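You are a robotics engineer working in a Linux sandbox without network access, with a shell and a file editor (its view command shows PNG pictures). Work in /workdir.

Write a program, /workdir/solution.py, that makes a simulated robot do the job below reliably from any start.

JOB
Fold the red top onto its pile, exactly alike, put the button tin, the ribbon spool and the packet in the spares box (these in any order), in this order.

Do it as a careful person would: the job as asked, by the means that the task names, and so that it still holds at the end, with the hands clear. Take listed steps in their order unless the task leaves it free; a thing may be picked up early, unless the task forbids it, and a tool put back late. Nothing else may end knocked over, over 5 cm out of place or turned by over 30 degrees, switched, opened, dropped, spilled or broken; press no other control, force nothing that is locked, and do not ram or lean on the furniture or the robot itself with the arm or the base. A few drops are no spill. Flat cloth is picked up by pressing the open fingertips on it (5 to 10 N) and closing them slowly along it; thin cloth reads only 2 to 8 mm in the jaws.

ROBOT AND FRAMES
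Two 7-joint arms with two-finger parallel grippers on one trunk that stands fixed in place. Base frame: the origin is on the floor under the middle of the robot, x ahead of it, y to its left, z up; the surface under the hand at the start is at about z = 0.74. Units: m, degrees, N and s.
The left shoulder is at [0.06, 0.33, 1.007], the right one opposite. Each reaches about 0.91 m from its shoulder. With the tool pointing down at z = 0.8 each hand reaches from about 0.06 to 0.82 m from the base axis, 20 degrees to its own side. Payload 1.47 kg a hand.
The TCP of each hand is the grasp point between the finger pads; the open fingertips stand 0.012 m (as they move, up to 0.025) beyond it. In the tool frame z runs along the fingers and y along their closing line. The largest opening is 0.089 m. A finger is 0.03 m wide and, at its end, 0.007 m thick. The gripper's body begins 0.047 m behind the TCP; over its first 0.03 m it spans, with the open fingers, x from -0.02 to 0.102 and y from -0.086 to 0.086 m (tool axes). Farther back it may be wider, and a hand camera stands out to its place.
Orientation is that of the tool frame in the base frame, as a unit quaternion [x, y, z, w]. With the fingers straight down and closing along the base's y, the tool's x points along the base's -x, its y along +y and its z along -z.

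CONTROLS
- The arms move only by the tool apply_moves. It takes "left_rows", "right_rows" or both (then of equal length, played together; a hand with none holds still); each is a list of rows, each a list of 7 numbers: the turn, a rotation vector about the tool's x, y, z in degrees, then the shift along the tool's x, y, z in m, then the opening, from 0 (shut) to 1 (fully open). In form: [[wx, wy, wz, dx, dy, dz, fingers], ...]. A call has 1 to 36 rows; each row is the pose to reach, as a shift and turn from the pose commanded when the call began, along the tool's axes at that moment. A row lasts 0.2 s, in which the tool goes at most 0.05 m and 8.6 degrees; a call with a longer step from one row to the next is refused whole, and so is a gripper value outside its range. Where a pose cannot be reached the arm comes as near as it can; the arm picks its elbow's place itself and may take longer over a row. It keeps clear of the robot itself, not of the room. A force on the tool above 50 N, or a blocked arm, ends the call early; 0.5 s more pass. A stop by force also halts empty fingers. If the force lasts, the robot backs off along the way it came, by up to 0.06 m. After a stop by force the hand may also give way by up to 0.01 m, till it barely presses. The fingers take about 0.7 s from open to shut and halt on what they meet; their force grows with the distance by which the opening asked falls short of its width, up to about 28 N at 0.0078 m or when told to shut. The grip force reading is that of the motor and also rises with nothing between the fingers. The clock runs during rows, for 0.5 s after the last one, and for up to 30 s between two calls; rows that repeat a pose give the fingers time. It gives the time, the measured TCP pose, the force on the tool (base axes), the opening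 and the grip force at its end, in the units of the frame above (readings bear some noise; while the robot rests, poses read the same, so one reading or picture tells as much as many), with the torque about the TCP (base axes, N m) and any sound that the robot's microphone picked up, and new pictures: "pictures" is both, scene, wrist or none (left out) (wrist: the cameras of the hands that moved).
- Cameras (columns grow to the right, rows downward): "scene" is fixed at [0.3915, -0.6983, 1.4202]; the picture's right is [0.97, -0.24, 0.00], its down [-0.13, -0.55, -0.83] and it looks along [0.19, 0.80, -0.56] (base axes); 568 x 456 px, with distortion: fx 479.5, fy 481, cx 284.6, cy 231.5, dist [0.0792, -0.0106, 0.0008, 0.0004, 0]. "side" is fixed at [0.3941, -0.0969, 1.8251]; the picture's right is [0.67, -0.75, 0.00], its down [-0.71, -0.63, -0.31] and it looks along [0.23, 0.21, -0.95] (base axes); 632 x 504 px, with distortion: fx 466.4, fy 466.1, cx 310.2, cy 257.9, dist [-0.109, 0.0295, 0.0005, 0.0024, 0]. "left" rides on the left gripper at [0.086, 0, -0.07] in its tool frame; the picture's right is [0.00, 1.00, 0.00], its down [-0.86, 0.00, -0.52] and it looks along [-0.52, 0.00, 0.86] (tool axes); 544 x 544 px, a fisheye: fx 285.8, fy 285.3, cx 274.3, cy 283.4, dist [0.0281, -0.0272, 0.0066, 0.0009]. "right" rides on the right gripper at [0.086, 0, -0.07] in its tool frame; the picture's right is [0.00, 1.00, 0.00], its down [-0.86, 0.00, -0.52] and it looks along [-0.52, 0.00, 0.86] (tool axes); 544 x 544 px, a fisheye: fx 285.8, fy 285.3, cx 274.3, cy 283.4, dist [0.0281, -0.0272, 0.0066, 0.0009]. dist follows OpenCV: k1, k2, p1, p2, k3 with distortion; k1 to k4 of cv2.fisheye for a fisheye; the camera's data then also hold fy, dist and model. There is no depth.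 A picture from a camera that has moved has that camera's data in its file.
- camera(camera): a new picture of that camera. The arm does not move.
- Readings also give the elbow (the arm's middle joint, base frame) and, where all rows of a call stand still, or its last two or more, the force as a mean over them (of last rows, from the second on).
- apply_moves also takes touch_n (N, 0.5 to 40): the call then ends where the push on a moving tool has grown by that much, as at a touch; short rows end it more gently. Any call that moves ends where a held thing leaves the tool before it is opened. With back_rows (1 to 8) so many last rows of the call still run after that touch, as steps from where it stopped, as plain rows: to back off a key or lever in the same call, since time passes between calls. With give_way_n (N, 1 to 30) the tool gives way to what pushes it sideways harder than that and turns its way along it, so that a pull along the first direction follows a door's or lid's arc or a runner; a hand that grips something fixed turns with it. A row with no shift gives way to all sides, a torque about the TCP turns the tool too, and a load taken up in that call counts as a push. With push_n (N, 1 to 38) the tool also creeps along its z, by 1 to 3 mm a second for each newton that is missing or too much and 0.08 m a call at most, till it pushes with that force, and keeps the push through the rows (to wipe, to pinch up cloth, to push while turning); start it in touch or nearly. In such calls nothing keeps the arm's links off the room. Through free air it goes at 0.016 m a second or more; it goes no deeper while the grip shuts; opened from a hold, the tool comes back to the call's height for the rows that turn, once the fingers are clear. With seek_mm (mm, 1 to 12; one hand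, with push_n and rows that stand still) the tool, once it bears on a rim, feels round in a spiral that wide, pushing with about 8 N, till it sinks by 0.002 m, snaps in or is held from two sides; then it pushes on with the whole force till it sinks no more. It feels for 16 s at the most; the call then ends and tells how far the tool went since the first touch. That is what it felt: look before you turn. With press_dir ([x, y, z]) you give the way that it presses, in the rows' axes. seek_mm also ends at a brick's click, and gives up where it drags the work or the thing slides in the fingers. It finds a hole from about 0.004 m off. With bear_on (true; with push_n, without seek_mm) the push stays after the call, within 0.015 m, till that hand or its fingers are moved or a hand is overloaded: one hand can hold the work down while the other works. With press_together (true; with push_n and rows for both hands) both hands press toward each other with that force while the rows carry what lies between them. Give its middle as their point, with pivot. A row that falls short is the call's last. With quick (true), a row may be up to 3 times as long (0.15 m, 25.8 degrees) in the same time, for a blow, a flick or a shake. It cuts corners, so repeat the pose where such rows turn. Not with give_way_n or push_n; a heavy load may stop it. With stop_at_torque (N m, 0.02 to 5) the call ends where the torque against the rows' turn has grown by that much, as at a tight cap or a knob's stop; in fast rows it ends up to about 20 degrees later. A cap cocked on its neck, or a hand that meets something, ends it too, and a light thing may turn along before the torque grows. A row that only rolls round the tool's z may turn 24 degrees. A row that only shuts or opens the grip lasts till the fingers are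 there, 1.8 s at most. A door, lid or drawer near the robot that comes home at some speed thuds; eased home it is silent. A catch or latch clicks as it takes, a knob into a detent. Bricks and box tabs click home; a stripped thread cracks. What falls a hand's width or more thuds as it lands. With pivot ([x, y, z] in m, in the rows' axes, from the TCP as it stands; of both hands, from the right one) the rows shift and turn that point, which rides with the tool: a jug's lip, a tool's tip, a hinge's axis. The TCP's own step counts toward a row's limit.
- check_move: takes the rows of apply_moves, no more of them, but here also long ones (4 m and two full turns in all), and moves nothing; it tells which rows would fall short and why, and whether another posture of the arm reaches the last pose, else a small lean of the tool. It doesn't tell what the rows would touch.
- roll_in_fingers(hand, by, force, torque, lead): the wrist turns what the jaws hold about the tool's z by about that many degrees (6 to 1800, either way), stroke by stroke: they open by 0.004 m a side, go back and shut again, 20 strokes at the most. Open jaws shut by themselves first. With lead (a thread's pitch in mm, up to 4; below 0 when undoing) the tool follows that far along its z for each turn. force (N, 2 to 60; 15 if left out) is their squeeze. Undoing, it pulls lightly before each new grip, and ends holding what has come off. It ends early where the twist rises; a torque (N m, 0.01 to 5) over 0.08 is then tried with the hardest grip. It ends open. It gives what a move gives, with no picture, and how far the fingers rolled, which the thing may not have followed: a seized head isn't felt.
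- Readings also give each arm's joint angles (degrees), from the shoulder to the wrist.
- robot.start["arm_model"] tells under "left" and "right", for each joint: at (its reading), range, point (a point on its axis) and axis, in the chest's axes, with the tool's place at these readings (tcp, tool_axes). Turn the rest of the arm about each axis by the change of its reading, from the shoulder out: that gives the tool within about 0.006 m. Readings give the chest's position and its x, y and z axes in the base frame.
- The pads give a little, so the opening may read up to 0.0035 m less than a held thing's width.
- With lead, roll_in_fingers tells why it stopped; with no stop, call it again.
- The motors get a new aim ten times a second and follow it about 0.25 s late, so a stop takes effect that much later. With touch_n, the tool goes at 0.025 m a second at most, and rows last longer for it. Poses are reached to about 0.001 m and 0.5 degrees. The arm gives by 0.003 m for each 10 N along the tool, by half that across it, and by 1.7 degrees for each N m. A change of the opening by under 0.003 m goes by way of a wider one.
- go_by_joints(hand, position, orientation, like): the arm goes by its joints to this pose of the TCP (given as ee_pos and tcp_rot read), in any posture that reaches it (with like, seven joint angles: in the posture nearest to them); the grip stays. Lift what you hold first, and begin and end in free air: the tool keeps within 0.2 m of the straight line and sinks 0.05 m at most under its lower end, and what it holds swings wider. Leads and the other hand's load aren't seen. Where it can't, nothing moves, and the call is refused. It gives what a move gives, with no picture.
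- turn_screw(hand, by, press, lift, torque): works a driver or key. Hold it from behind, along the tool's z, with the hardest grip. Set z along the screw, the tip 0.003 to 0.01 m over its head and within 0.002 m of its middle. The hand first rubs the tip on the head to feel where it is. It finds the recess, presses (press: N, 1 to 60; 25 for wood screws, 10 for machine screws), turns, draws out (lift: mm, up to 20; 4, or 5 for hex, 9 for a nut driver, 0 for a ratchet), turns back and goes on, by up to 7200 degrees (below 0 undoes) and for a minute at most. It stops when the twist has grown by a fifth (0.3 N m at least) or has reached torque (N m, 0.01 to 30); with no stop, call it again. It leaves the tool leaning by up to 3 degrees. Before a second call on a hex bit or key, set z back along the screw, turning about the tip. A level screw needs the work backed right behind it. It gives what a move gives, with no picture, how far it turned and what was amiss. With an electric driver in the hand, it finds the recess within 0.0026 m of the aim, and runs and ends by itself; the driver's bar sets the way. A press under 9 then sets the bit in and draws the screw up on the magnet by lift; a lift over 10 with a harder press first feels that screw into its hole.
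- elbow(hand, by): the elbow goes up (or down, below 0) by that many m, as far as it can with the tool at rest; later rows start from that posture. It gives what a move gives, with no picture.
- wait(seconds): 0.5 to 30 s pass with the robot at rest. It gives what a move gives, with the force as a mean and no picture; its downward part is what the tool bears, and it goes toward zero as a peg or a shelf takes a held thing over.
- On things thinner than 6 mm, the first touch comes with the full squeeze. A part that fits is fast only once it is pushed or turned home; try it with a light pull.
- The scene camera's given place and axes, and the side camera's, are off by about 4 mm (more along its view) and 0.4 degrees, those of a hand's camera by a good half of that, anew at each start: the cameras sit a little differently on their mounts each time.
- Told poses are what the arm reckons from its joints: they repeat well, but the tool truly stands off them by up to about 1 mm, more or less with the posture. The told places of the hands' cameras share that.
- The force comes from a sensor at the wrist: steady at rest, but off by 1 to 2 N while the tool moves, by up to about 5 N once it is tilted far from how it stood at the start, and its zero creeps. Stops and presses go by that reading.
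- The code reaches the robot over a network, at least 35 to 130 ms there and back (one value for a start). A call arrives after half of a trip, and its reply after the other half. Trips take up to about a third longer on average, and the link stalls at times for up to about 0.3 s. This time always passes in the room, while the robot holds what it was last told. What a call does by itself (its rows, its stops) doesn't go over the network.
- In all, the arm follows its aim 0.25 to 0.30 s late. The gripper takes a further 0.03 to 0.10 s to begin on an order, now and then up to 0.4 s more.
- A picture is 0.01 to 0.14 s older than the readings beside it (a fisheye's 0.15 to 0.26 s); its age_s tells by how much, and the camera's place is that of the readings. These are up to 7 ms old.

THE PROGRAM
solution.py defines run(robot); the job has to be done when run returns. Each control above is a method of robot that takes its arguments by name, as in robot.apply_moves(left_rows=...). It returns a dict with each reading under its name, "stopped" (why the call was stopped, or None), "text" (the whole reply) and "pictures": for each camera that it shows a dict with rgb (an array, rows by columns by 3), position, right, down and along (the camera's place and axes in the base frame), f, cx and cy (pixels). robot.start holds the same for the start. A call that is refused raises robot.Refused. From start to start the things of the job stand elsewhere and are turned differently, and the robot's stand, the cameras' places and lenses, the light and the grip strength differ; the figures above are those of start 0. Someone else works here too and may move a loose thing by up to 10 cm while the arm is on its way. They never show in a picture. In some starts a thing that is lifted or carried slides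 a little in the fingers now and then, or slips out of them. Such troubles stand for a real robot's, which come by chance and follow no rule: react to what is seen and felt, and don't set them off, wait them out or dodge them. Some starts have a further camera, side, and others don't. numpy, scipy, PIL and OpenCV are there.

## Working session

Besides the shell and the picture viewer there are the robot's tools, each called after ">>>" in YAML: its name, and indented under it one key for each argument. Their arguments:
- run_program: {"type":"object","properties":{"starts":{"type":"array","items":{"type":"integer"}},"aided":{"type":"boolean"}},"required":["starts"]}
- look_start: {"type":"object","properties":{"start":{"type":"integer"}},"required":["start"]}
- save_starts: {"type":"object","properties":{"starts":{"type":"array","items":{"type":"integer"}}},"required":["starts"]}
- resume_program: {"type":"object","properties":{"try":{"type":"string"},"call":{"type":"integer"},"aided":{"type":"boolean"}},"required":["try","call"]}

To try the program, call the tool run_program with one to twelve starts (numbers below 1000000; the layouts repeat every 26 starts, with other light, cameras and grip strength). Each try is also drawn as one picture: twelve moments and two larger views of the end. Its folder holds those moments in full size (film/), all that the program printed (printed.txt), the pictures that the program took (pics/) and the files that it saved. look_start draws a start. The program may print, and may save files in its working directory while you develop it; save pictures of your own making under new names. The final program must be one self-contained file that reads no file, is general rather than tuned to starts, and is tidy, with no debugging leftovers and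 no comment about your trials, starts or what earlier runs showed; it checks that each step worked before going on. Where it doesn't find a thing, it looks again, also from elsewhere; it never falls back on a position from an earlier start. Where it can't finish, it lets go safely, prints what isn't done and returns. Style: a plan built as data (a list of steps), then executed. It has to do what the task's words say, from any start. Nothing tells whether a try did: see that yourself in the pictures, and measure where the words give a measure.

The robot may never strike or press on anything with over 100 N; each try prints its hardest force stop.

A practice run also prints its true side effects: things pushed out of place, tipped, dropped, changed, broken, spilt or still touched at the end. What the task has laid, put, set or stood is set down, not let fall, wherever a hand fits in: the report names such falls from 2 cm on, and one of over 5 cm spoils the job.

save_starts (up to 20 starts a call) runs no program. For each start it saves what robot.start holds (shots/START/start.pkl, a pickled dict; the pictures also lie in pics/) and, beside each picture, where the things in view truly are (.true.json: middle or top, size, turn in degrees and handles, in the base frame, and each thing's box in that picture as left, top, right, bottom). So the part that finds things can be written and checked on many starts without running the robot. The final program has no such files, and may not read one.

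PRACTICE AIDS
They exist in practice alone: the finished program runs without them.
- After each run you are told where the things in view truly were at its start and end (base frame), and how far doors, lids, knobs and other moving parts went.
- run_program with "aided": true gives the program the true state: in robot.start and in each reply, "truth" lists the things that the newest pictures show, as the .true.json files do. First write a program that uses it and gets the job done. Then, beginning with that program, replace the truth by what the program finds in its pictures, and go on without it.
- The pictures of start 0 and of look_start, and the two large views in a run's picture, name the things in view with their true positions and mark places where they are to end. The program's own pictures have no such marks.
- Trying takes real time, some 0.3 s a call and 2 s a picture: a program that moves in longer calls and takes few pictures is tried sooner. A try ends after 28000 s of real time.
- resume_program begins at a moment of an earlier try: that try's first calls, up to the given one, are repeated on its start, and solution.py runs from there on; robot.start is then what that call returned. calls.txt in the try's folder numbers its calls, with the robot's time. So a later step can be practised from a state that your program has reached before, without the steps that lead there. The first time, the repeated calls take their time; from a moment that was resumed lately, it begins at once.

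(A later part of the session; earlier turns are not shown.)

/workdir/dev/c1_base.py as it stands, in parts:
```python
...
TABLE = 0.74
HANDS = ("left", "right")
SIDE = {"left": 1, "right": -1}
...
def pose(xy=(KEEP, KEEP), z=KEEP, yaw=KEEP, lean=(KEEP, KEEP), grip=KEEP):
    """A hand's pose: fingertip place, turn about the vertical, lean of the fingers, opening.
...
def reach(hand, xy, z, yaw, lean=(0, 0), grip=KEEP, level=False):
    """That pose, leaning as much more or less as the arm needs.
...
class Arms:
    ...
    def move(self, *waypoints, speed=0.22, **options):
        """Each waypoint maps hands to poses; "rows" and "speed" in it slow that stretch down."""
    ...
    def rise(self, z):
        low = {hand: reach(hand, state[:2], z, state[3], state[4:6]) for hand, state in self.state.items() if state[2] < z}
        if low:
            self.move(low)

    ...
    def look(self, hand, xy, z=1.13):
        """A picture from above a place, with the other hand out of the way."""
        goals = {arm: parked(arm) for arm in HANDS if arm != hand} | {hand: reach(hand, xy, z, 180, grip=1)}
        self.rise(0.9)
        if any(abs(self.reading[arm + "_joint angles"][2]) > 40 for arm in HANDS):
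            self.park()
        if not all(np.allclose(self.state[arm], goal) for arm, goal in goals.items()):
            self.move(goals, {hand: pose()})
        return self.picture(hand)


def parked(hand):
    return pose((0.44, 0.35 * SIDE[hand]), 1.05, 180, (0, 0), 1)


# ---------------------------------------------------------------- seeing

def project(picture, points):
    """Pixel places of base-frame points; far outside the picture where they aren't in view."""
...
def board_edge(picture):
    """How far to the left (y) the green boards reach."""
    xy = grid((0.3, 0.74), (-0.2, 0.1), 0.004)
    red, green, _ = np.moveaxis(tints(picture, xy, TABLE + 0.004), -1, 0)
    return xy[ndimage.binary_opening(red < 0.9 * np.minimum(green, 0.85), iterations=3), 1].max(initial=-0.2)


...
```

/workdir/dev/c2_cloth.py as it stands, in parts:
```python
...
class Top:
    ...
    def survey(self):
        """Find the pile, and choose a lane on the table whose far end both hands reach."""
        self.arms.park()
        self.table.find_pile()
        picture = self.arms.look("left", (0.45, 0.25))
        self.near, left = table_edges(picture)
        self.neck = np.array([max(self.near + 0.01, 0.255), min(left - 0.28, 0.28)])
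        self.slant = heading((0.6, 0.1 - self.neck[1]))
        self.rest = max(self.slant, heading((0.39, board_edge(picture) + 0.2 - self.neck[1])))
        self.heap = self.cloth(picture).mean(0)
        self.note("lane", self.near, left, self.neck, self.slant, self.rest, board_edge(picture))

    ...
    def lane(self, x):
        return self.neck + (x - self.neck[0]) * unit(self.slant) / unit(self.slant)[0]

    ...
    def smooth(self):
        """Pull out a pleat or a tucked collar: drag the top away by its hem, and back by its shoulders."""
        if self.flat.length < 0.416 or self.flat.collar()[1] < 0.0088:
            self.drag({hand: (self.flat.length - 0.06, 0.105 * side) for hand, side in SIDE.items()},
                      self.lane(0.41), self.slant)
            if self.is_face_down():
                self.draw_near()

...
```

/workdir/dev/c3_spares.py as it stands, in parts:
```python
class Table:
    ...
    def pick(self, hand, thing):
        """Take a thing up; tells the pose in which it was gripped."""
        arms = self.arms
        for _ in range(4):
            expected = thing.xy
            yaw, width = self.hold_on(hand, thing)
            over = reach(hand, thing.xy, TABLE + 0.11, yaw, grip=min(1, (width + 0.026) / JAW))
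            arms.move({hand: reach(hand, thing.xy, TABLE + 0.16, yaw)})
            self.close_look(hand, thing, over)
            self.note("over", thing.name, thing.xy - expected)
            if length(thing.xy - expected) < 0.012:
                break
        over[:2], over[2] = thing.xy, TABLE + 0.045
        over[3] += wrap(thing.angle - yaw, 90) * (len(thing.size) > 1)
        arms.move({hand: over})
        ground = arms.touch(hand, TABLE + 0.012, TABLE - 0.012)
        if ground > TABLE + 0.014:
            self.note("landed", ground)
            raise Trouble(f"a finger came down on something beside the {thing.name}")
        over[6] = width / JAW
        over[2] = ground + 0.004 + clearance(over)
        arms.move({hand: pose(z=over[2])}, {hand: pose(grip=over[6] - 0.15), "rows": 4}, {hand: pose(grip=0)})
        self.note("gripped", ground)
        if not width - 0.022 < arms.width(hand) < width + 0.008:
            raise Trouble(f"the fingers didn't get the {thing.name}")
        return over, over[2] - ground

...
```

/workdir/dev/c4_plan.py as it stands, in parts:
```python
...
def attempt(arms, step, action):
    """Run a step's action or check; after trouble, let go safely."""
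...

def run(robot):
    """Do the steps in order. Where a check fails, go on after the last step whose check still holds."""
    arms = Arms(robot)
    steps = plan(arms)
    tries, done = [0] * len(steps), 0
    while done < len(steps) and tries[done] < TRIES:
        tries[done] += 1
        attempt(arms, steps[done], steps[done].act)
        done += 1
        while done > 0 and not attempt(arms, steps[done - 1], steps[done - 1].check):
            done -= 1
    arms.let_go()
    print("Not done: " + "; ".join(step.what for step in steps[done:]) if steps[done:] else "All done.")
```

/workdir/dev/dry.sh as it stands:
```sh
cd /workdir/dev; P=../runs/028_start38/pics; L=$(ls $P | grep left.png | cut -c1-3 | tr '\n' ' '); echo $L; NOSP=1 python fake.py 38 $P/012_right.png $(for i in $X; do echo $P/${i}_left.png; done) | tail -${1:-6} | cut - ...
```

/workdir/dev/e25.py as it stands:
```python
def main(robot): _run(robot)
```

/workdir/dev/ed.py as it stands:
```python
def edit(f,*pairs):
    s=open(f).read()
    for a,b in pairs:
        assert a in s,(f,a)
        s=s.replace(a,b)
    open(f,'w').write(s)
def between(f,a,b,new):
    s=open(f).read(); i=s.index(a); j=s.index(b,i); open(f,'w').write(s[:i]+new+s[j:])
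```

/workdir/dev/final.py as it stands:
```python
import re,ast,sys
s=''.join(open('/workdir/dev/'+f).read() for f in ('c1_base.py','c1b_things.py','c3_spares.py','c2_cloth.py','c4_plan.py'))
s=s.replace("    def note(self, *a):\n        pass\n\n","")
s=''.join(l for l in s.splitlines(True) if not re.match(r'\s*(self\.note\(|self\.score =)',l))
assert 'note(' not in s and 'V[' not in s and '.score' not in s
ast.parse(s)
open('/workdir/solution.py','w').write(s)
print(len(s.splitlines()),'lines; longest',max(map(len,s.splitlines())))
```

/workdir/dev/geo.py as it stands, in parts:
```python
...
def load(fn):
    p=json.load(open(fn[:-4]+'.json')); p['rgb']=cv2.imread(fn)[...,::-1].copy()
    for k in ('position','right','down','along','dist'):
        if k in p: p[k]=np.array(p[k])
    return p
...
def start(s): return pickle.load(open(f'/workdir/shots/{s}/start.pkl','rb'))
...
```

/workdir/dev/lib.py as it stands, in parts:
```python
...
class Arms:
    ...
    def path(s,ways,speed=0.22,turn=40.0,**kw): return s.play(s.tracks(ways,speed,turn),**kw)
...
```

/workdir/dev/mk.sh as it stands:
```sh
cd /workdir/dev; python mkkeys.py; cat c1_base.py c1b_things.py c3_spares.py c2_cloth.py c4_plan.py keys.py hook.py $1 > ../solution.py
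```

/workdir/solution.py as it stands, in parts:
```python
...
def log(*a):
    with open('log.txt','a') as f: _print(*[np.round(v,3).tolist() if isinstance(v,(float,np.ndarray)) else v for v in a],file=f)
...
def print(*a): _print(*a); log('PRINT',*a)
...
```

```bash
cd /workdir/dev
cat > /tmp/e.py <<'EOF'
import sys; sys.path.insert(0,'/workdir/dev')
from ed import *
edit('c2_cloth.py',
 ("self.lane(0.41), self.slant)","self.lane(0.41), self.rest)"),
 ('''"""Find the pile, and choose a lane on the table whose far end both hands reach."""''',
  '''"""Find the pile; choose a lane whose far end both hands reach, and a heading that keeps the hem off the boards."""'''),
)
edit('c1_base.py',
 ("""        goals = {arm: parked(arm) for arm in HANDS if arm != hand} | {hand: reach(hand, xy, z, 180, grip=1)}
""","""        goals = {**other_parked(hand), hand: reach(hand, xy, z, 180, grip=1)}
"""),
 ("""    return pose((0.44, 0.35 * SIDE[hand]), 1.05, 180, (0, 0), 1)
""","""    return pose((0.44, 0.35 * SIDE[hand]), 1.05, 180, (0, 0), 1)


def other_parked(hand):
    return {other: parked(other) for other in HANDS if other != hand}
"""))
edit('c3_spares.py',
 ("""        arms = self.arms
        for _ in range(4):""","""        arms = self.arms
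        arms.rise(0.9)
        for _ in range(4):"""),
 ("arms.move({hand: reach(hand, thing.xy, TABLE + 0.16, yaw)})","arms.move(other_parked(hand), {hand: reach(hand, thing.xy, TABLE + 0.16, yaw)})"))
edit('c4_plan.py',
 ('''def run(robot):''','''def holds(arms, step):
    """Whether a step's check passes, at the first look or at a second one."""
    return any(attempt(arms, step, step.check) for _ in range(2))


def run(robot):'''),
 ("not attempt(arms, steps[done - 1], steps[done - 1].check):","not holds(arms, steps[done - 1]):"))
EOF
python /tmp/e.py; sh mk.sh e25.py; X="014 037 057 069 078 081 091 091 091 100 111 112 124" sh dry.sh 40; cat fake.py | head -60
```

```text
000 007 014 037 057 069 078 081 091 100 111 112 113 124
[taut] 38/0 l:[0.442,0.401,1.14] y55 l[0,0] Fz0 w4.5 j0 r:[0.398,-0.13,1.14] y215 l[0,0] Fz0 w4.5 j0 0.266 0.0 0.0 scene
[release] 43/0 l:[0.531,0.389,0.748] y55 l[0,0] Fz0 w4.5 j0 r:[0.488,-0.133,0.748] y215 l[0,0] Fz0 w4.5 j0
[spread] 50/0 [0.53, 0.117] 175.397 0.316 0.158
[page] 50/0 0.291 0.626
[shut] 60/0 l:[0.251,0.278,0.749] y255 l[-7,-27] Fz0 w4.5 j0 r:[0.228,-0.001,0.746] y85 l[1,12] Fz0 w4.5 j0
[pull] 65/0 l:[0.876,0.237,0.754] y265 l[30,-3] Fz0 w4.5 j0 r:[0.852,-0.058,0.757] y85 l[34,12] Fz0 w4.5 j0 [0.0, 0.0, 0.0] [0.0, 0.0, 0.0]
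[release] 65/0 l:[0.876,0.237,0.754] y265 l[30,-3] Fz0 w4.5 j0 r:[0.852,-0.058,0.757] y85 l[34,12] Fz0 w4.5 j0
[turned] 73/0 [0.513, 0.137] -7.371 0.427 0.013 0.151 0.235 0.236
[slid] 82/0
[turned] 87/1 [0.258, 0.153] -5.234 0.434 0.016 0.149 0.233 0.232
[turned] 87/1 [0.258, 0.152] -5.013 0.434 0.015 0.149 0.232 0.233
[shut] 95/1 l:[0.372,-0.058,0.743] y175 l[0,0] Fz0 w4.5 j0 r:[0.644,-0.025,0.743] y175 l[0,0] Fz0 w4.5 j0
[release] 98/1 l:[0.383,0.124,0.803] y175 l[0,0] Fz0 w4.5 j0 r:[0.654,0.088,0.758] y175 l[5,3] Fz0 w4.5 j0
[release] 105/1 l:[0.385,0.156,0.765] y175 l[-3,-38] Fz0 w4.5 j0
[side] 110/1 [0.265, 0.149] -3.989 [0.0, 0.015] [[0.083, 0.082, 0.083, 0.084, 0.084], [0.163, 0.226, 0.146, 0.146, 0.147]]
[side] 111/1 [0.265, 0.149] -3.987 [0.0, 0.015] [[0.083, 0.082, 0.083, 0.084, 0.085], [0.162, 0.226, 0.145, 0.146, 0.146]]
[middle] 112/1 [-0.105, -0.114]
[slid] 120/1
[side] 125/1 [0.257, 0.045] -1.218 [0.0, 0.013] [[0.088, 0.083, 0.081, 0.081, 0.083], [0.166, 0.233, 0.149, 0.151, 0.151]]
[shut] 134/1 l:[0.381,0.245,0.743] y179 l[0,0] Fz0 w4.5 j0 r:[0.631,0.168,0.746] y199 l[15,5] Fz0 w4.5 j0
[release] 137/1 l:[0.373,0.058,0.81] y179 l[0,0] Fz0 w4.5 j0 r:[0.622,0.08,0.758] y159 l[0,0] Fz0 w4.5 j0
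[release] 143/1 l:[0.371,0.025,0.775] y179 l[1,38] Fz0 w4.5 j0
[side] 148/1 [0.259, 0.057] -1.645 [-0.01, 0.013] [[0.096, 0.092, 0.088, 0.085, 0.083], [0.097, 0.091, 0.089, 0.09, 0.086]]
[side] 149/1 [0.259, 0.057] -1.546 [-0.01, 0.012] [[0.095, 0.091, 0.088, 0.085, 0.083], [0.097, 0.091, 0.089, 0.09, 0.086]]
[shut] 160/1 l:[0.654,0.11,0.747] y268 l[0,-12] Fz0 w4.5 j0 r:[0.65,-0.012,0.747] y88 l[0,12] Fz0 w4.5 j0
[release] 164/1 l:[0.279,0.117,0.766] y268 l[0,-12] Fz0 w4.5 j0 r:[0.276,-0.005,0.766] y88 l[0,12] Fz0 w4.5 j0
[pile] 174/1 [0.355, -0.424] 0.0 [0.218, 0.184] 0.802 0.917
[packet] 174/1 0.187 0.201 2.294 0.186
[shut] 185/1 l:[0.4,0.125,0.747] y271 l[-6,-12] Fz0 w4.5 j0 r:[0.401,-0.018,0.747] y91 l[-6,12] Fz0 w4.5 j0
[hang] 187/1 l:[0.3,0.123,1.045] y271 l[0,-12] Fz0 w4.5 j0 r:[0.301,-0.019,1.045] y91 l[0,12] Fz0 w4.5 j0 scene
[release] 194/1 l:[0.297,-0.357,0.83] y270 l[0,-12] Fz0 w4.5 j0 r:[0.297,-0.499,0.83] y90 l[0,12] Fz0 w4.5 j0
[end] 203/1 scene 0.036 469
[offset] 203/1 [0.004, 0.001] -0.002 0.922
[pat] 205/1 r:[0.375,-0.424,0.821] y180 l[0,0] Fz0 w49.0 j0
[pat] 208/1 r:[0.27,-0.374,0.823] y180 l[0,0] Fz0 w49.0 j0
[pat] 211/1 r:[0.27,-0.474,0.823] y180 l[0,0] Fz0 w49.0 j0
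[end] 217/1 scene 0.036 469
[offset] 217/1 [0.004, 0.001] -0.002 0.922
PRINT All done.

"""dry run: kinematics-free fake robot replaying stored pictures, to catch python errors"""
import sys,numpy as np,geo,copy,os
from scipy.spatial.transform import Rotation as R
class Fake:
    class Refused(Exception): pass
    def __init__(s,st,pics):
        s.start=geo.start(st); s.r={k:v for k,v in s.start.items() if k not in('pictures','truth')}; s.r.update(stopped=None,text=''); s.pics=pics[1:]; s.right=pics[0]; s.thick=0.0045; s.yaw={}
    def fix(s,h):
        sg=1 if h=='left' else -1; p=np.array(s.r[h+'_ee_pos']); x=R.from_quat(s.r[h+'_tcp_rot']).apply([1,0,0])
        j=sg*((np.degrees(np.arctan2(x[1],x[0])-np.arctan2(p[1]-0.33*sg,p[0]-0.06))+180)%360-180)
        if abs(j)>165: print('wrist limit',h,round(j),s.r['time'])
        s.r[h+'_joint angles']=[0]*6+[j]
    def go_by_joints(s,hand,position,orientation,like=None):
        s.r[hand+'_ee_pos']=position; s.r[hand+'_tcp_rot']=orientation; s.fix(hand); s.r['time']+=3; return dict(s.r)
    def apply_moves(s,left_rows=None,right_rows=None,**k):
        if 'touch_n' in k: s.thick=0.038
        if 'push_n' in k: s.thick=0.0045
        for h,rows in(('left',left_rows),('right',right_rows)):
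            if not rows: continue
            a=np.vstack([np.zeros(7),rows]); assert not np.isnan(a).any()
            assert np.linalg.norm(np.diff(a[:,3:6],axis=0),axis=1).max()<=0.05*(3 if k.get("quick") else 1)
            Q=R.from_rotvec(a[:,:3],degrees=True); assert np.degrees((Q[:-1].inv()*Q[1:]).magnitude()).max()<=8.6*(3 if k.get("quick") else 1)
            r=R.from_quat(s.r[h+'_tcp_rot']); s.r[h+'_ee_pos']=(s.r[h+'_ee_pos']+r.apply(a[-1,3:6])).tolist(); s.r[h+'_tcp_rot']=(r*Q[-1]).as_quat().tolist()
            s.r[h+'_gripper_width']=max(s.thick,a[-1,6]*0.089); s.fix(h); n=len(rows)
        s.r['time']+=0.2*n+0.6; return dict(s.r)
    def camera(s,camera):
        f=s.pics.pop(0) if camera=='left' and len(s.pics)>1 else s.pics[0]
        if camera=='right': f=s.right
        return {'pictures':{camera:geo.load(f)}}
if __name__=='__main__':
    G={}; exec(open('../solution.py').read(),G)
    if os.path.exists('log.txt'): os.remove('log.txt')
    if os.environ.get('NOSP'): G['spares']=list; G['Table'].put_away=G['Table'].clear=G['Table'].is_clear=G['Table'].find_all=G['Table'].is_boxed=lambda s,*n:True; G['level_at']=lambda *a,L=[0.802,0.802]:L.pop(0) if L else 0.838
    G['run'](Fake(int(sys.argv[1]),sys.argv[2:])); os.path.exists('log.txt') and print(open('log.txt').read())
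```

```bash
cd /workdir/dev; cat show.py; cat t_on.py; ls; ls ../runs | tail -30 | tr '\n' ' '
```

```text
"""show.py RUN idx [starts]: a.png = cloth stages (chosen indices of the looks after the first lay; E = on the pile; S = from the scene camera)"""
import sys,glob,re,subprocess,os
from geo import *; from mont import mont; from fin import fin,br,PILES
run=sys.argv[1]; D=sorted(glob.glob(f'/workdir/runs/{run}_start*'),key=lambda d:int(re.search(r'start(\d+)',d).group(1)))
if len(sys.argv)>3: D=[d for d in D if d.split('start')[1] in sys.argv[3].split(',')]
idx=sys.argv[2].split(','); A=[];L=[]; w=int(os.environ.get('W',300)); res=0.6/w
pos=lambda f:np.array(json.load(open(f[:-3]+'json'))['position'])
for d in D:
    s=int(re.search(r'start(\d+)',d).group(1)); P=PILES[s%26]
    r=[f for f in sorted(glob.glob(d+'/pics/*_right.png'))[1:] if np.linalg.norm(pos(f)[:2]-(P[0]+0.066,P[1]))<0.05 and abs(pos(f)[2]-1.144)<0.01]
    l=[f for f in sorted(glob.glob(d+'/pics/*_left.png'))[1:] if pos(f)[2]>1.21][2:]; l=[f for i,f in enumerate(l) if i==0 or int(f[-12:-9])>int(l[i-1][-12:-9])+1]
    for i in idx:
        im,lab=np.zeros((w,w,3),np.uint8),''
        if i=='E':
            if len(r)>1 or (r and os.environ.get('R')): im=fin(r[-1],z=0.828,half=0.16); lab=r[-1][-13:-10]
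        elif i=='S':
            f=sorted(glob.glob(d+'/pics/*_scene.png'))[-1]; p=load(f); c=project(p,[*P[:2],0.8]); n=int(p['f']*0.36/np.linalg.norm(p['position']-[*P[:2],0.8]))
            im=br(cv2.getRectSubPix(p['rgb'],(n,n),tuple(map(float,c)))[...,::-1])
        elif -len(l)<=int(i)<len(l):
            p=load(l[int(i)]); y=p['position'][1]; X0=0.28 if p['position'][0]>0.65 else 0.16
            im=grid(br(ortho(p,z=0.745,x0=X0,x1=X0+0.6,y0=y-0.3,y1=y+0.3,res=res)[...,::-1]),X0+0.6,y+0.3,res); lab=l[int(i)][-12:-9]
        A.append(im); L.append(f'{s} {lab}')
mont(A,'/workdir/dev/'+os.environ.get('O','a')+'.png',max(1,(1800//w)//len(idx))*len(idx),w,L)
import sys,re
from geo import *
G={}; exec(open('c1_base.py').read()+open('c1b_things.py').read(),G); globals().update({k:v for k,v in G.items() if k not in('project',)})
exec(open('piles.py').read())
pos=lambda f:np.array(json.load(open(f[:-3]+'json'))['position'])
for d in sorted(glob.glob(f'/workdir/runs/{sys.argv[1]}_start*')):
    s=int(re.search(r'start(\d+)',d).group(1)); P=PILES[s%26]; R=sorted(glob.glob(d+'/pics/*_right.png'))[1:]
    o=[s,'first',[(round(len(q)*4e-6,3),round(squareness(q),2)) for q in red_patches(load(R[0]),0.8)]]
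    r=[f for f in R if np.linalg.norm(pos(f)[:2]-(P[0]+0.066,P[1]))<0.05 and abs(pos(f)[2]-1.144)<0.01]
    for f,z in zip((r[0],r[-1])[:len(r)],(0.8,0.822)):
        p=load(f); q=min(red_patches(p,z),key=lambda q:length(q.mean(0)-P[:2])); zz=z+(0.003 if z==0.8 else 0.02)
        pr=pattern(p,q[np.linalg.norm(q-q.mean(0),axis=1)<0.085],zz); w,V=np.linalg.eigh(np.cov(pr.T)); a=P[2]+90
        u,v=(q-P[:2])@unit(a),(q-P[:2])@unit(a+90)
        cuts=np.linspace(-0.085,0.06,12); sl=np.polyfit(cuts,[(v[abs(u-c)<0.003].max()+v[abs(u-c)<0.003].min())/2 for c in cuts],1)[0]
        o+=['| sq%.2f'%squareness(q),'ext',np.round(1000*np.array([u.min(),u.max(),v.min(),v.max()])).astype(int),'sl%.1f'%np.degrees(sl),'print',np.round(1000*np.array([(pr.mean(0)-P[:2])@unit(a),(pr.mean(0)-P[:2])@unit(a+90)])).astype(int),'%.1f'%wrap(heading(V[:,1])-a,180),len(pr)]
    print(*[str(x).replace('np.float64','') for x in o])
a.png
b.png
bite.py
c1_base.py
c1b_things.py
c2_cloth.py
c3_spares.py
c4_plan.py
crop.py
dg.sh
dig.py
dry.sh
e21.py
e22.py
e23.py
e24.py
e25.py
e26.py
ed.py
fake.py
fin.py
final.py
geo.py
hem.py
hem0.py
hook.py
keys.py
kin.py
lib.py
log.txt
mk.sh
mkkeys.py
mont.py
old
ov.py
piles.py
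sc.py
show.py
t_board.py
t_c2.py
t_col.py
t_e2.py
t_edge.py
t_feat.py
t_feat2.py
t_feat3.py
t_heap.py
t_on.py
t_pile.py
t_sp.py
t_st.py
t_things.py
x1.py
030_start33 030_start39 030_start4 030_start46 030_start8 030_start9 031_start11 031_start52 031_start57 031_start58 031_start62 031_start66 031_start67 031_start69 031_start70 031_start73 031_start75 031_start77 032_start11 032_start13 032_start20 032_start22 032_start24 032_start34 032_start37 032_start38 032_start41 032_start46 032_start50 032_start8 
```

```bash
cd /workdir/dev; cat > t_b2.py <<'EOF'
import sys,re
from geo import *
G={}; exec(open('c1_base.py').read()+open('c1b_things.py').read(),G); globals().update({k:v for k,v in G.items() if k not in('project',)})
pos=lambda f:np.array(json.load(open(f[:-3]+'json'))['position'])
o=[]
for d in sorted(glob.glob('/workdir/runs/03[0-2]_start*')):
    s=int(re.search(r'start(\d+)',d).group(1))
    f=[f for f in sorted(glob.glob(d+'/pics/*_left.png'))[1:] if np.linalg.norm(pos(f)[:2]-(0.536,0.25))<0.02][0]
    m=re.search(r'\[middle\] \S+ \[([-\d.]+)',open(d+'/log.txt').read())
    o.append((s,round(float(board_edge(load(f))),3),m and round(float(m.group(1))-0.095,3)))
print(o)
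EOF
python t_b2.py; python final.py; cp ../solution.py old/solution_033.py; mkdir -p old/v33; cp c1_base.py c1b_things.py c3_spares.py c2_cloth.py c4_plan.py old/v33/
```

```text
[(11, -0.056, None), (16, -0.12, -0.12), (20, -0.024, -0.04), (22, -0.02, -0.02), (24, -0.004, -0.016), (29, -0.104, -0.104), (33, -0.116, -0.116), (39, -0.06, -0.06), (4, -0.104, -0.2), (46, -0.02, None), (8, 0.0, 0.016), (9, 0.072, -0.108), (11, -0.052, -0.052), (52, 0.032, -0.108), (57, -0.104, -0.104), (58, -0.2, -0.2), (62, -0.1, -0.1), (66, -0.176, -0.172), (67, -0.2, -0.2), (69, -0.156, -0.156), (70, -0.1, -0.1), (73, -0.044, -0.124), (75, -0.104, -0.104), (77, 0.072, -0.104), (11, -0.052, -0.052), (13, -0.064, -0.064), (20, -0.024, -0.04), (22, -0.02, -0.008), (24, -0.004, 0.008), (34, -0.004, 0.024), (37, -0.064, -0.06), (38, -0.1, -0.2), (41, -0.2, -0.2), (46, -0.02, -0.04), (50, -0.004, -0.004), (8, 0.0, 0.0)]
1046 lines; longest 130
```

```bash
cd /workdir/dev; cat > /tmp/e.py <<'EOF'
import sys; sys.path.insert(0,'/workdir/dev')
from ed import *
edit('c1_base.py',
 ("""    return xy[ndimage.binary_opening(red < 0.9 * np.minimum(green, 0.85), iterations=3), 1].max(initial=-0.2)
""","""    mask = ndimage.binary_opening(red < 0.9 * np.minimum(green, 0.85), iterations=3)
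    large = ndimage.binary_propagation(ndimage.binary_erosion(mask, iterations=9), mask=mask)
    return xy[large, 1].max(initial=-0.2)
"""))
EOF
python /tmp/e.py; python t_b2.py; python final.py; cp ../solution.py old/solution_033.py; cp c1_base.py c1b_things.py c3_spares.py c2_cloth.py c4_plan.py old/v33/; X="014 037 057 069 078 081 091 091 091 100 111 112 124" sh dry.sh 3
```

```text
[(11, -0.056, None), (16, -0.12, -0.12), (20, -0.024, -0.04), (22, -0.02, -0.02), (24, -0.004, -0.016), (29, -0.104, -0.104), (33, -0.116, -0.116), (39, -0.06, -0.06), (4, -0.2, -0.2), (46, -0.02, None), (8, 0.0, 0.016), (9, -0.108, -0.108), (11, -0.052, -0.052), (52, -0.108, -0.108), (57, -0.104, -0.104), (58, -0.2, -0.2), (62, -0.1, -0.1), (66, -0.2, -0.172), (67, -0.2, -0.2), (69, -0.2, -0.156), (70, -0.1, -0.1), (73, -0.124, -0.124), (75, -0.104, -0.104), (77, -0.104, -0.104), (11, -0.052, -0.052), (13, -0.064, -0.064), (20, -0.024, -0.04), (22, -0.02, -0.008), (24, -0.004, 0.008), (34, -0.004, 0.024), (37, -0.064, -0.06), (38, -0.2, -0.2), (41, -0.2, -0.2), (46, -0.02, -0.04), (50, -0.004, -0.004), (8, 0.0, 0.0)]
1048 lines; longest 130
000 007 014 037 057 069 078 081 091 100 111 112 113 124
All done.
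```

>>> run_program:
  starts: [138,152,154,141,145,130,131,132,133,134,135,136]

```text
start 138: the program ran to its end; ended at 424 s after 215 calls; force stops 0; side effects: none; picture: runs/033_start138/film.png
truly, at the start (base frame, m): red top middle [0.408, 0.176, 0.772], its own corners (two of the hem, then the upper outer ends) [[0.421, 0.098, 0.741], [0.405, 0.169, 0.741], [0.501, 0.235, 0.741], [0.338, 0.113, 0.741]], the middle of its top edge [0.422, 0.262, 0.745], 20% lying open; button tin middle [0.746, -0.072, 0.75], turned 136.0 degrees; spares box top [0.61, -0.24, 0.753], turned -90.0 degrees; ribbon spool middle [0.602, 0.017, 0.757], turned -97.0 degrees; packet middle [0.739, 0.139, 0.75], turned -41.0 degrees; folded red top middle [0.36, -0.203, 0.801], turned -89.0 degrees; folded red top middle [0.368, -0.197, 0.78], turned -88.0 degrees
truly, at the end (base frame, m): red top middle [0.357, -0.207, 0.824], its own corners (two of the hem, then the upper outer ends) [[0.442, -0.164, 0.821], [0.447, -0.219, 0.815], [0.375, -0.165, 0.835], [0.377, -0.252, 0.827]], the middle of its top edge [0.469, -0.217, 0.813], 27% lying open; button tin middle [0.579, -0.222, 0.763], turned 116.0 degrees; spares box top [0.611, -0.243, 0.753], turned -90.0 degrees; ribbon spool middle [0.649, -0.223, 0.765], turned -119.0 degrees; packet middle [0.614, -0.272, 0.763], turned 0.0 degrees; folded red top middle [0.36, -0.203, 0.801], turned -89.0 degrees; folded red top middle [0.368, -0.197, 0.78], turned -88.0 degrees; folded red top middle [0.36, -0.205, 0.759], turned -91.0 degrees; order board middle [0.36, -0.202, 0.744], turned -89.0 degrees; spares box middle [0.611, -0.243, 0.766], turned -90.0 degrees; spares board middle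 [0.611, -0.163, 0.744], turned -90.0 degrees
fold in the right side: the fingers caught too little cloth
All done.

start 152: the program ran to its end; ended at 416 s after 206 calls; force stops 0; side effects: none; picture: runs/033_start152/film.png
truly, at the start (base frame, m): red top middle [0.387, 0.24, 0.772], its own corners (two of the hem, then the upper outer ends) [[0.373, 0.162, 0.741], [0.381, 0.234, 0.741], [0.494, 0.265, 0.741], [0.299, 0.204, 0.741]], the middle of its top edge [0.428, 0.316, 0.745], 20% lying open; button tin middle [0.592, 0.121, 0.75], turned 98.0 degrees; spares box top [0.609, -0.255, 0.753], turned -90.0 degrees; ribbon spool middle [0.739, -0.068, 0.752], turned 170.0 degrees; packet middle [0.5, -0.038, 0.755], turned -174.0 degrees; folded red top middle [0.353, -0.245, 0.801], turned -92.0 degrees; folded red top middle [0.359, -0.241, 0.78], turned -91.0 degrees; folded red top middle [0.353, -0.249, 0.759], turned -93.0 degrees; order board middle [0.353, -0.244, 0.744], turned -92.0 degrees
truly, at the end (base frame, m): red top middle [0.342, -0.246, 0.824], its own corners (two of the hem, then the upper outer ends) [[0.459, -0.215, 0.813], [0.445, -0.297, 0.814], [0.335, -0.221, 0.833], [0.371, -0.277, 0.821]], the middle of its top edge [0.456, -0.237, 0.822], 27% lying open; button tin middle [0.578, -0.227, 0.763], turned 86.0 degrees; spares box top [0.61, -0.252, 0.753], turned -89.0 degrees; ribbon spool middle [0.643, -0.226, 0.765], turned 92.0 degrees; packet middle [0.611, -0.278, 0.763], turned 180.0 degrees; folded red top middle [0.353, -0.245, 0.801], turned -92.0 degrees; folded red top middle [0.359, -0.241, 0.78], turned -91.0 degrees; folded red top middle [0.353, -0.249, 0.759], turned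 -93.0 degrees; order board middle [0.353, -0.244, 0.744], turned -92.0 degrees; spares box middle [0.61, -0.252, 0.766], turned -89.0 degrees; spares board middle [0.61, -0.175, 0.744], turned -90.0 degrees
make room for folding: a finger came down on something beside the ribbon spool
All done.

start 154: the program ran to its end; ended at 428 s after 210 calls; force stops 0; side effects: none; picture: runs/033_start154/film.png
truly, at the start (base frame, m): red top middle [0.377, 0.241, 0.772], its own corners (two of the hem, then the upper outer ends) [[0.348, 0.167, 0.741], [0.371, 0.236, 0.741], [0.487, 0.244, 0.741], [0.284, 0.223, 0.741]], the middle of its top edge [0.432, 0.307, 0.745], 20% lying open; button tin middle [0.742, -0.161, 0.75], turned 94.0 degrees; spares box top [0.61, -0.24, 0.753], turned -90.0 degrees; ribbon spool middle [0.632, -0.018, 0.761], turned 4.0 degrees; packet middle [0.526, -0.009, 0.759], turned 35.0 degrees; folded red top middle [0.357, -0.23, 0.801], turned -93.0 degrees; folded red top middle [0.363, -0.226, 0.78], turned -91.0 degrees; folded red top middle [0.357, -0.234, 0.759], turned -94.0 degrees
truly, at the end (base frame, m): red top middle [0.347, -0.235, 0.824], its own corners (two of the hem, then the upper outer ends) [[0.442, -0.21, 0.822], [0.44, -0.257, 0.819], [0.385, -0.187, 0.825], [0.367, -0.262, 0.824]], the middle of its top edge [0.455, -0.237, 0.813], 27% lying open; button tin middle [0.577, -0.224, 0.763], turned 81.0 degrees; spares box top [0.61, -0.246, 0.753], turned -90.0 degrees; ribbon spool middle [0.643, -0.224, 0.765], turned -5.0 degrees; packet middle [0.61, -0.275, 0.763], turned 0.0 degrees; folded red top middle [0.357, -0.23, 0.801], turned -93.0 degrees; folded red top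 middle [0.363, -0.226, 0.78], turned -92.0 degrees; folded red top middle [0.357, -0.234, 0.759], turned -94.0 degrees; order board middle [0.357, -0.229, 0.744], turned -93.0 degrees; spares box middle [0.61, -0.246, 0.766], turned -90.0 degrees; spares board middle [0.61, -0.166, 0.744], turned -90.0 degrees
fold in the right side: the fingers caught too little cloth
All done.

start 141: the program ran to its end; ended at 415 s after 195 calls; force stops 0; side effects: none; picture: runs/033_start141/film.png
truly, at the start (base frame, m): red top middle [0.49, 0.163, 0.772], its own corners (two of the hem, then the upper outer ends) [[0.486, 0.084, 0.741], [0.486, 0.157, 0.741], [0.594, 0.201, 0.741], [0.407, 0.117, 0.741]], the middle of its top edge [0.522, 0.244, 0.745], 20% lying open; button tin middle [0.698, -0.075, 0.757], turned -163.0 degrees; spares box top [0.74, -0.319, 0.753], turned -85.0 degrees; ribbon spool middle [0.752, -0.17, 0.761], turned 153.0 degrees; packet middle [0.625, -0.097, 0.757], turned 168.0 degrees; folded red top middle [0.468, -0.305, 0.801], turned -89.0 degrees; folded red top middle [0.476, -0.298, 0.78], turned -88.0 degrees; folded red top middle [0.468, -0.306, 0.759], turned -90.0 degrees
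truly, at the end (base frame, m): red top middle [0.454, -0.305, 0.824], its own corners (two of the hem, then the upper outer ends) [[0.492, -0.212, 0.812], [0.569, -0.353, 0.82], [0.471, -0.279, 0.83], [0.496, -0.349, 0.823]], the middle of its top edge [0.571, -0.303, 0.813], 28% lying open; button tin middle [0.703, -0.293, 0.763], turned 180.0 degrees; spares box top [0.74, -0.316, 0.753], turned -84.0 degrees; ribbon spool middle [0.772, -0.286, 0.765], turned 145.0 degrees; packet middle [0.737, -0.34, 0.763], turned -174.0 degrees; folded red top middle [0.468, -0.305, 0.801], turned -89.0 degrees; folded red top middle [0.475, -0.298, 0.78], turned -88.0 degrees; folded red top middle [0.468, -0.306, 0.759], turned -90.0 degrees; order board middle [0.467, -0.304, 0.744], turned -89.0 degrees; spares box middle [0.74, -0.316, 0.766], turned -84.0 degrees
All done.

start 145: the program ran to its end; ended at 345 s after 173 calls; force stops 0; side effects: none; picture: runs/033_start145/film.png
truly, at the start (base frame, m): red top middle [0.424, -0.046, 0.772], its own corners (two of the hem, then the upper outer ends) [[0.436, -0.124, 0.741], [0.421, -0.053, 0.741], [0.518, 0.012, 0.741], [0.353, -0.107, 0.741]], the middle of its top edge [0.439, 0.039, 0.745], 21% lying open; button tin middle [0.762, -0.271, 0.755], turned 85.0 degrees; spares box top [0.66, -0.44, 0.753], turned -90.0 degrees; ribbon spool middle [0.731, -0.153, 0.752], turned 163.0 degrees; packet middle [0.612, -0.211, 0.759], turned 99.0 degrees; folded red top middle [0.407, -0.38, 0.801], turned -96.0 degrees; folded red top middle [0.413, -0.379, 0.78], turned -95.0 degrees; folded red top middle [0.407, -0.387, 0.759], turned -97.0 degrees; order board middle [0.407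, -0.379, 0.744], turned -96.0 degrees; spares board middle [0.66, -0.36, 0.744], turned -90.0 degrees
truly, at the end (base frame, m): red top middle [0.394, -0.379, 0.823], its own corners (two of the hem, then the upper outer ends) [[0.485, -0.365, 0.822], [0.497, -0.413, 0.82], [0.394, -0.36, 0.827], [0.434, -0.418, 0.82]], the middle of its top edge [0.504, -0.388, 0.814], 27% lying open; button tin middle [0.626, -0.414, 0.763], turned 81.0 degrees; spares box top [0.66, -0.44, 0.753], turned -90.0 degrees; ribbon spool middle [0.694, -0.416, 0.765], turned 149.0 degrees; packet middle [0.659, -0.466, 0.763], turned 0.0 degrees; folded red top middle [0.407, -0.38, 0.801], turned -96.0 degrees; folded red top middle [0.413, -0.379, 0.78], turned -95.0 degrees; folded red top middle [0.407, -0.387, 0.759], turned -97.0 degrees; order board middle [0.407, -0.379, 0.744], turned -96.0 degrees; spares box middle [0.66, -0.44, 0.766], turned -90.0 degrees; spares board middle [0.66, -0.36, 0.744], turned -90.0 degrees
All done.

start 130: the program ran to its end; ended at 458 s after 225 calls; force stops 0; side effects: none; picture: runs/033_start130/film.png
truly, at the start (base frame, m): red top middle [0.368, 0.094, 0.772], its own corners (two of the hem, then the upper outer ends) [[0.345, 0.018, 0.741], [0.362, 0.089, 0.741], [0.478, 0.106, 0.741], [0.277, 0.07, 0.741]], the middle of its top edge [0.419, 0.164, 0.745], 21% lying open; button tin middle [0.644, 0.014, 0.75], turned -34.0 degrees; spares box top [0.692, -0.228, 0.753], turned 179.0 degrees; ribbon spool middle [0.545, -0.092, 0.759], turned -64.0 degrees; packet middle [0.549, -0.222, 0.759], turned -20.0 degrees; folded red top middle [0.36, -0.321, 0.801], turned -90.0 degrees; folded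 red top middle [0.368, -0.315, 0.78], turned -89.0 degrees; folded red top middle [0.36, -0.323, 0.759], turned -91.0 degrees; order board middle [0.36, -0.32, 0.744], turned -90.0 degrees; spares board middle [0.61, -0.26, 0.744], turned -90.0 degrees; spares box middle [0.692, -0.228, 0.766], turned 179.0 degrees
truly, at the end (base frame, m): red top middle [0.351, -0.319, 0.823], its own corners (two of the hem, then the upper outer ends) [[0.453, -0.289, 0.818], [0.454, -0.355, 0.818], [0.356, -0.283, 0.829], [0.364, -0.336, 0.823]], the middle of its top edge [0.466, -0.323, 0.813], 27% lying open; button tin middle [0.658, -0.198, 0.763], turned -92.0 degrees; spares box top [0.692, -0.226, 0.753], turned 179.0 degrees; ribbon spool middle [0.721, -0.201, 0.765], turned -109.0 degrees; packet middle [0.693, -0.25, 0.763], turned 0.0 degrees; folded red top middle [0.36, -0.321, 0.801], turned -90.0 degrees; folded red top middle [0.368, -0.315, 0.78], turned -89.0 degrees; folded red top middle [0.36, -0.323, 0.759], turned -91.0 degrees; order board middle [0.36, -0.32, 0.744], turned -90.0 degrees; spares board middle [0.61, -0.26, 0.744], turned -90.0 degrees; spares box middle [0.692, -0.226, 0.766], turned 179.0 degrees
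make room for folding: stopped in row 5 (right hand): the held thing left the tool; the commanded pose is now the measured one
make room for folding: the fingers didn't get the button tin
All done.

start 131: the program ran to its end; ended at 409 s after 195 calls; force stops 0; side effects: none; picture: runs/033_start131/film.png
truly, at the start (base frame, m): red top middle [0.404, 0.18, 0.772], its own corners (two of the hem, then the upper outer ends) [[0.387, 0.103, 0.741], [0.398, 0.175, 0.741], [0.512, 0.201, 0.741], [0.315, 0.148, 0.741]], the middle of its top edge [0.448, 0.255, 0.745], 21% lying open; button tin middle [0.625, -0.229, 0.759], turned -22.0 degrees; spares box top [0.612, -0.341, 0.753], turned -89.0 degrees; ribbon spool middle [0.624, -0.037, 0.752], turned 122.0 degrees; packet middle [0.543, -0.081, 0.755], turned 97.0 degrees; folded red top middle [0.348, -0.272, 0.801], turned -91.0 degrees; folded red top middle [0.355, -0.267, 0.78], turned -90.0 degrees; folded red top middle [0.348, -0.275, 0.759], turned -92.0 degrees; order board middle [0.348, -0.271, 0.744], turned -91.0 degrees; spares board middle [0.611, -0.261, 0.744], turned -89.0 degrees
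truly, at the end (base frame, m): red top middle [0.338, -0.267, 0.822], its own corners (two of the hem, then the upper outer ends) [[0.429, -0.244, 0.82], [0.452, -0.317, 0.821], [0.336, -0.245, 0.83], [0.373, -0.314, 0.819]], the middle of its top edge [0.449, -0.253, 0.814], 28% lying open; button tin middle [0.584, -0.317, 0.763], turned -113.0 degrees; spares box top [0.612, -0.341, 0.753], turned -89.0 degrees; ribbon spool middle [0.647, -0.319, 0.765], turned 113.0 degrees; packet middle [0.615, -0.37, 0.763], turned 0.0 degrees; folded red top middle [0.348, -0.272, 0.801], turned -91.0 degrees; folded red top middle [0.355, -0.267, 0.78], turned -90.0 degrees; folded red top middle [0.348, -0.275, 0.759], turned -92.0 degrees; order board middle [0.348, -0.271, 0.744], turned -91.0 degrees; spares box middle [0.612, -0.341, 0.766], turned -89.0 degrees; spares board middle [0.611, -0.261, 0.744], turned -89.0 degrees
All done.

start 132: the program ran to its end; ended at 366 s after 188 calls; force stops 0; side effects: none; picture: runs/033_start132/film.png
truly, at the start (base frame, m): red top middle [0.399, 0.162, 0.772], its own corners (two of the hem, then the upper outer ends) [[0.384, 0.084, 0.741], [0.393, 0.156, 0.741], [0.506, 0.186, 0.741], [0.311, 0.128, 0.741]], the middle of its top edge [0.441, 0.238, 0.745], 20% lying open; button tin middle [0.512, -0.096, 0.756], turned 56.0 degrees; spares box top [0.61, -0.34, 0.753], turned -90.0 degrees; ribbon spool middle [0.675, -0.186, 0.761], turned -38.0 degrees; packet middle [0.596, -0.166, 0.759], turned -106.0 degrees; folded red top middle [0.353, -0.352, 0.801], turned -92.0 degrees; folded red top middle [0.359, -0.347, 0.78], turned -90.0 degrees; folded red top middle [0.353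, -0.356, 0.759], turned -93.0 degrees; order board middle [0.353, -0.351, 0.744], turned -92.0 degrees; spares board middle [0.61, -0.26, 0.744], turned -90.0 degrees; spares box middle [0.61, -0.34, 0.766], turned -90.0 degrees
truly, at the end (base frame, m): red top middle [0.338, -0.353, 0.823], its own corners (two of the hem, then the upper outer ends) [[0.432, -0.315, 0.829], [0.445, -0.39, 0.823], [0.338, -0.329, 0.825], [0.366, -0.378, 0.819]], the middle of its top edge [0.45, -0.355, 0.818], 27% lying open; button tin middle [0.577, -0.315, 0.763], turned 26.0 degrees; spares box top [0.61, -0.34, 0.753], turned -90.0 degrees; ribbon spool middle [0.648, -0.316, 0.765], turned -52.0 degrees; packet middle [0.612, -0.366, 0.763], turned 180.0 degrees; folded red top middle [0.353, -0.352, 0.801], turned -92.0 degrees; folded red top middle [0.359, -0.347, 0.78], turned -90.0 degrees; folded red top middle [0.353, -0.356, 0.759], turned -93.0 degrees; order board middle [0.353, -0.351, 0.744], turned -92.0 degrees; spares box middle [0.61, -0.34, 0.766], turned -90.0 degrees; spares board middle [0.61, -0.26, 0.744], turned -90.0 degrees
All done.

start 133: the program ran to its end; ended at 298 s after 168 calls; force stops 0; side effects: red top is still touched; picture: runs/033_start133/film.png
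truly, at the start (base frame, m): red top middle [0.403, 0.052, 0.772], its own corners (two of the hem, then the upper outer ends) [[0.409, -0.027, 0.741], [0.399, 0.045, 0.741], [0.5, 0.103, 0.741], [0.327, -0.005, 0.741]], the middle of its top edge [0.423, 0.136, 0.745], 21% lying open; button tin middle [0.667, -0.219, 0.759], turned -37.0 degrees; spares box top [0.61, -0.34, 0.753], turned -90.0 degrees; ribbon spool middle [0.515, -0.117, 0.758], turned 86.0 degrees; packet middle [0.58, -0.212, 0.759], turned -164.0 degrees; folded red top middle [0.368, -0.356, 0.801], turned -90.0 degrees; folded red top middle [0.375, -0.351, 0.78], turned -89.0 degrees; folded red top middle [0.368, -0.359, 0.759], turned -92.0 degrees; order board middle [0.368, -0.356, 0.744], turned -90.0 degrees; spares board middle [0.61, -0.26, 0.744], turned -90.0 degrees; spares box middle [0.61, -0.34, 0.766], turned -90.0 degrees
truly, at the end (base frame, m): red top middle [0.423, 0.329, 0.833], its own corners (two of the hem, then the upper outer ends) [[0.432, 0.246, 0.745], [0.472, 0.318, 0.747], [0.458, 0.428, 1.027], [0.449, 0.307, 0.741]], the middle of its top edge [0.512, 0.344, 0.872], 17% lying open; button tin middle [0.667, -0.219, 0.759], turned -37.0 degrees; spares box top [0.61, -0.34, 0.753], turned -90.0 degrees; ribbon spool middle [0.515, -0.117, 0.758], turned 86.0 degrees; packet middle [0.58, -0.212, 0.759], turned -164.0 degrees; folded red top middle [0.368, -0.356, 0.801], turned -90.0 degrees; folded red top middle [0.375, -0.351, 0.78], turned -89.0 degrees; folded red top middle [0.368, -0.359, 0.759], turned -92.0 degrees; order board middle [0.368, -0.356, 0.744], turned -90.0 degrees; spares box middle [0.61, -0.34, 0.766], turned -90.0 degrees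; spares board middle [0.61, -0.26, 0.744], turned -90.0 degrees
bring in the right corner: the red top doesn't lie straight
bring in the right corner: the red top doesn't lie straight
fold in the right side: the red top doesn't lie straight
spread the top out: a hand fell short of its pose
spread the top out: a hand fell short of its pose
spread the top out: a hand fell short of its pose
Not done: spread the top out; turn it face down; draw it near; smooth it; fold in the right side; bring in the right corner; slide the top to the middle; fold in the left side; bring in the left corner; fold the top in half; lay it on its pile; pat it flat; put the ribbon spool in the spares box; put the button tin in the spares box; put the packet in the spares box

start 134: the program ran to its end; ended at 379 s after 187 calls; force stops 0; side effects: none; picture: runs/033_start134/film.png
truly, at the start (base frame, m): red top middle [0.48, -0.005, 0.772], its own corners (two of the hem, then the upper outer ends) [[0.484, -0.084, 0.741], [0.476, -0.012, 0.741], [0.578, 0.044, 0.741], [0.403, -0.06, 0.741]], the middle of its top edge [0.502, 0.079, 0.745], 21% lying open; button tin middle [0.6, -0.132, 0.75], turned -13.0 degrees; spares box top [0.655, -0.413, 0.753], turned 175.0 degrees; ribbon spool middle [0.701, -0.123, 0.752], turned -156.0 degrees; packet middle [0.667, -0.253, 0.759], turned 128.0 degrees; folded red top middle [0.365, -0.411, 0.801], turned -88.0 degrees; folded red top middle [0.373, -0.404, 0.78], turned -87.0 degrees; folded red top middle [0.367, -0.412, 0.759], turned -90.0 degrees; order board middle [0.365, -0.41, 0.744], turned -88.0 degrees
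truly, at the end (base frame, m): red top middle [0.355, -0.414, 0.824], its own corners (two of the hem, then the upper outer ends) [[0.441, -0.383, 0.814], [0.464, -0.434, 0.815], [0.391, -0.358, 0.828], [0.394, -0.43, 0.823]], the middle of its top edge [0.467, -0.403, 0.813], 27% lying open; button tin middle [0.622, -0.386, 0.763], turned -30.0 degrees; spares box top [0.655, -0.413, 0.753], turned 175.0 degrees; ribbon spool middle [0.688, -0.393, 0.765], turned -179.0 degrees; packet middle [0.652, -0.44, 0.763], turned 174.0 degrees; folded red top middle [0.365, -0.411, 0.801], turned -88.0 degrees; folded red top middle [0.373, -0.404, 0.78], turned -87.0 degrees; folded red top middle [0.367, -0.412, 0.759], turned -90.0 degrees; order board middle [0.365, -0.41, 0.744], turned -88.0 degrees; spares board middle [0.61, -0.36, 0.744], turned -90.0 degrees; spares box middle [0.655, -0.413, 0.766], turned 175.0 degrees
All done.

start 135: the program ran to its end; ended at 336 s after 171 calls; force stops 0; side effects: none; picture: runs/033_start135/film.png
truly, at the start (base frame, m): red top middle [0.401, 0.075, 0.772], its own corners (two of the hem, then the upper outer ends) [[0.414, -0.003, 0.741], [0.398, 0.068, 0.741], [0.495, 0.134, 0.741], [0.33, 0.013, 0.741]], the middle of its top edge [0.416, 0.161, 0.745], 21% lying open; button tin middle [0.549, -0.124, 0.758], turned -154.0 degrees; spares box top [0.628, -0.364, 0.753], turned -84.0 degrees; ribbon spool middle [0.599, -0.239, 0.761], turned -65.0 degrees; packet middle [0.743, -0.17, 0.75], turned 86.0 degrees; folded red top middle [0.351, -0.345, 0.801], turned -91.0 degrees; folded red top middle [0.357, -0.34, 0.78], turned -90.0 degrees; folded red top middle [0.351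, -0.348, 0.759], turned -93.0 degrees; order board middle [0.351, -0.344, 0.744], turned -91.0 degrees
truly, at the end (base frame, m): red top middle [0.34, -0.348, 0.823], its own corners (two of the hem, then the upper outer ends) [[0.425, -0.3, 0.819], [0.441, -0.382, 0.816], [0.361, -0.318, 0.822], [0.381, -0.379, 0.821]], the middle of its top edge [0.457, -0.356, 0.813], 29% lying open; button tin middle [0.595, -0.342, 0.763], turned -167.0 degrees; spares box top [0.628, -0.364, 0.753], turned -84.0 degrees; ribbon spool middle [0.664, -0.334, 0.765], turned -119.0 degrees; packet middle [0.628, -0.389, 0.763], turned 6.0 degrees; folded red top middle [0.351, -0.345, 0.801], turned -91.0 degrees; folded red top middle [0.357, -0.34, 0.78], turned -90.0 degrees; folded red top middle [0.351, -0.348, 0.759], turned -93.0 degrees; order board middle [0.351, -0.344, 0.744], turned -91.0 degrees; spares box middle [0.628, -0.364, 0.766], turned -84.0 degrees; spares board middle [0.621, -0.285, 0.744], turned -84.0 degrees
All done.

start 136: the program ran to its end; ended at 396 s after 200 calls; force stops 0; side effects: none; picture: runs/033_start136/film.png
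truly, at the start (base frame, m): red top middle [0.425, 0.044, 0.772], its own corners (two of the hem, then the upper outer ends) [[0.419, -0.035, 0.741], [0.421, 0.038, 0.741], [0.529, 0.08, 0.741], [0.342, 0.0, 0.741]], the middle of its top edge [0.458, 0.124, 0.745], 21% lying open; button tin middle [0.618, -0.281, 0.759], turned 31.0 degrees; spares box top [0.661, -0.4, 0.753], turned 88.0 degrees; ribbon spool middle [0.723, -0.142, 0.752], turned 128.0 degrees; packet middle [0.76, -0.267, 0.75], turned 53.0 degrees; folded red top middle [0.356, -0.426, 0.801], turned -89.0 degrees; folded red top middle [0.364, -0.419, 0.78], turned -88.0 degrees; folded red top middle [0.356, -0.428, 0.759], turned -90.0 degrees; order board middle [0.355, -0.425, 0.744], turned -89.0 degrees; spares board middle [0.61, -0.36, 0.744], turned -90.0 degrees
truly, at the end (base frame, m): red top middle [0.351, -0.432, 0.822], its own corners (two of the hem, then the upper outer ends) [[0.456, -0.394, 0.821], [0.461, -0.469, 0.82], [0.355, -0.408, 0.824], [0.385, -0.46, 0.819]], the middle of its top edge [0.461, -0.428, 0.818], 28% lying open; button tin middle [0.629, -0.375, 0.763], turned -37.0 degrees; spares box top [0.661, -0.4, 0.753], turned 88.0 degrees; ribbon spool middle [0.695, -0.379, 0.765], turned 108.0 degrees; packet middle [0.657, -0.429, 0.763], turned -3.0 degrees; folded red top middle [0.356, -0.426, 0.801], turned -89.0 degrees; folded red top middle [0.364, -0.419, 0.78], turned -88.0 degrees; folded red top middle [0.356, -0.428, 0.759], turned -90.0 degrees; order board middle [0.355, -0.425, 0.744], turned -89.0 degrees; spares board middle [0.61, -0.36, 0.744], turned -90.0 degrees; spares box middle [0.661, -0.4, 0.766], turned 88.0 degrees
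put the ribbon spool in the spares box: the fingers didn't get the ribbon spool
All done.
```

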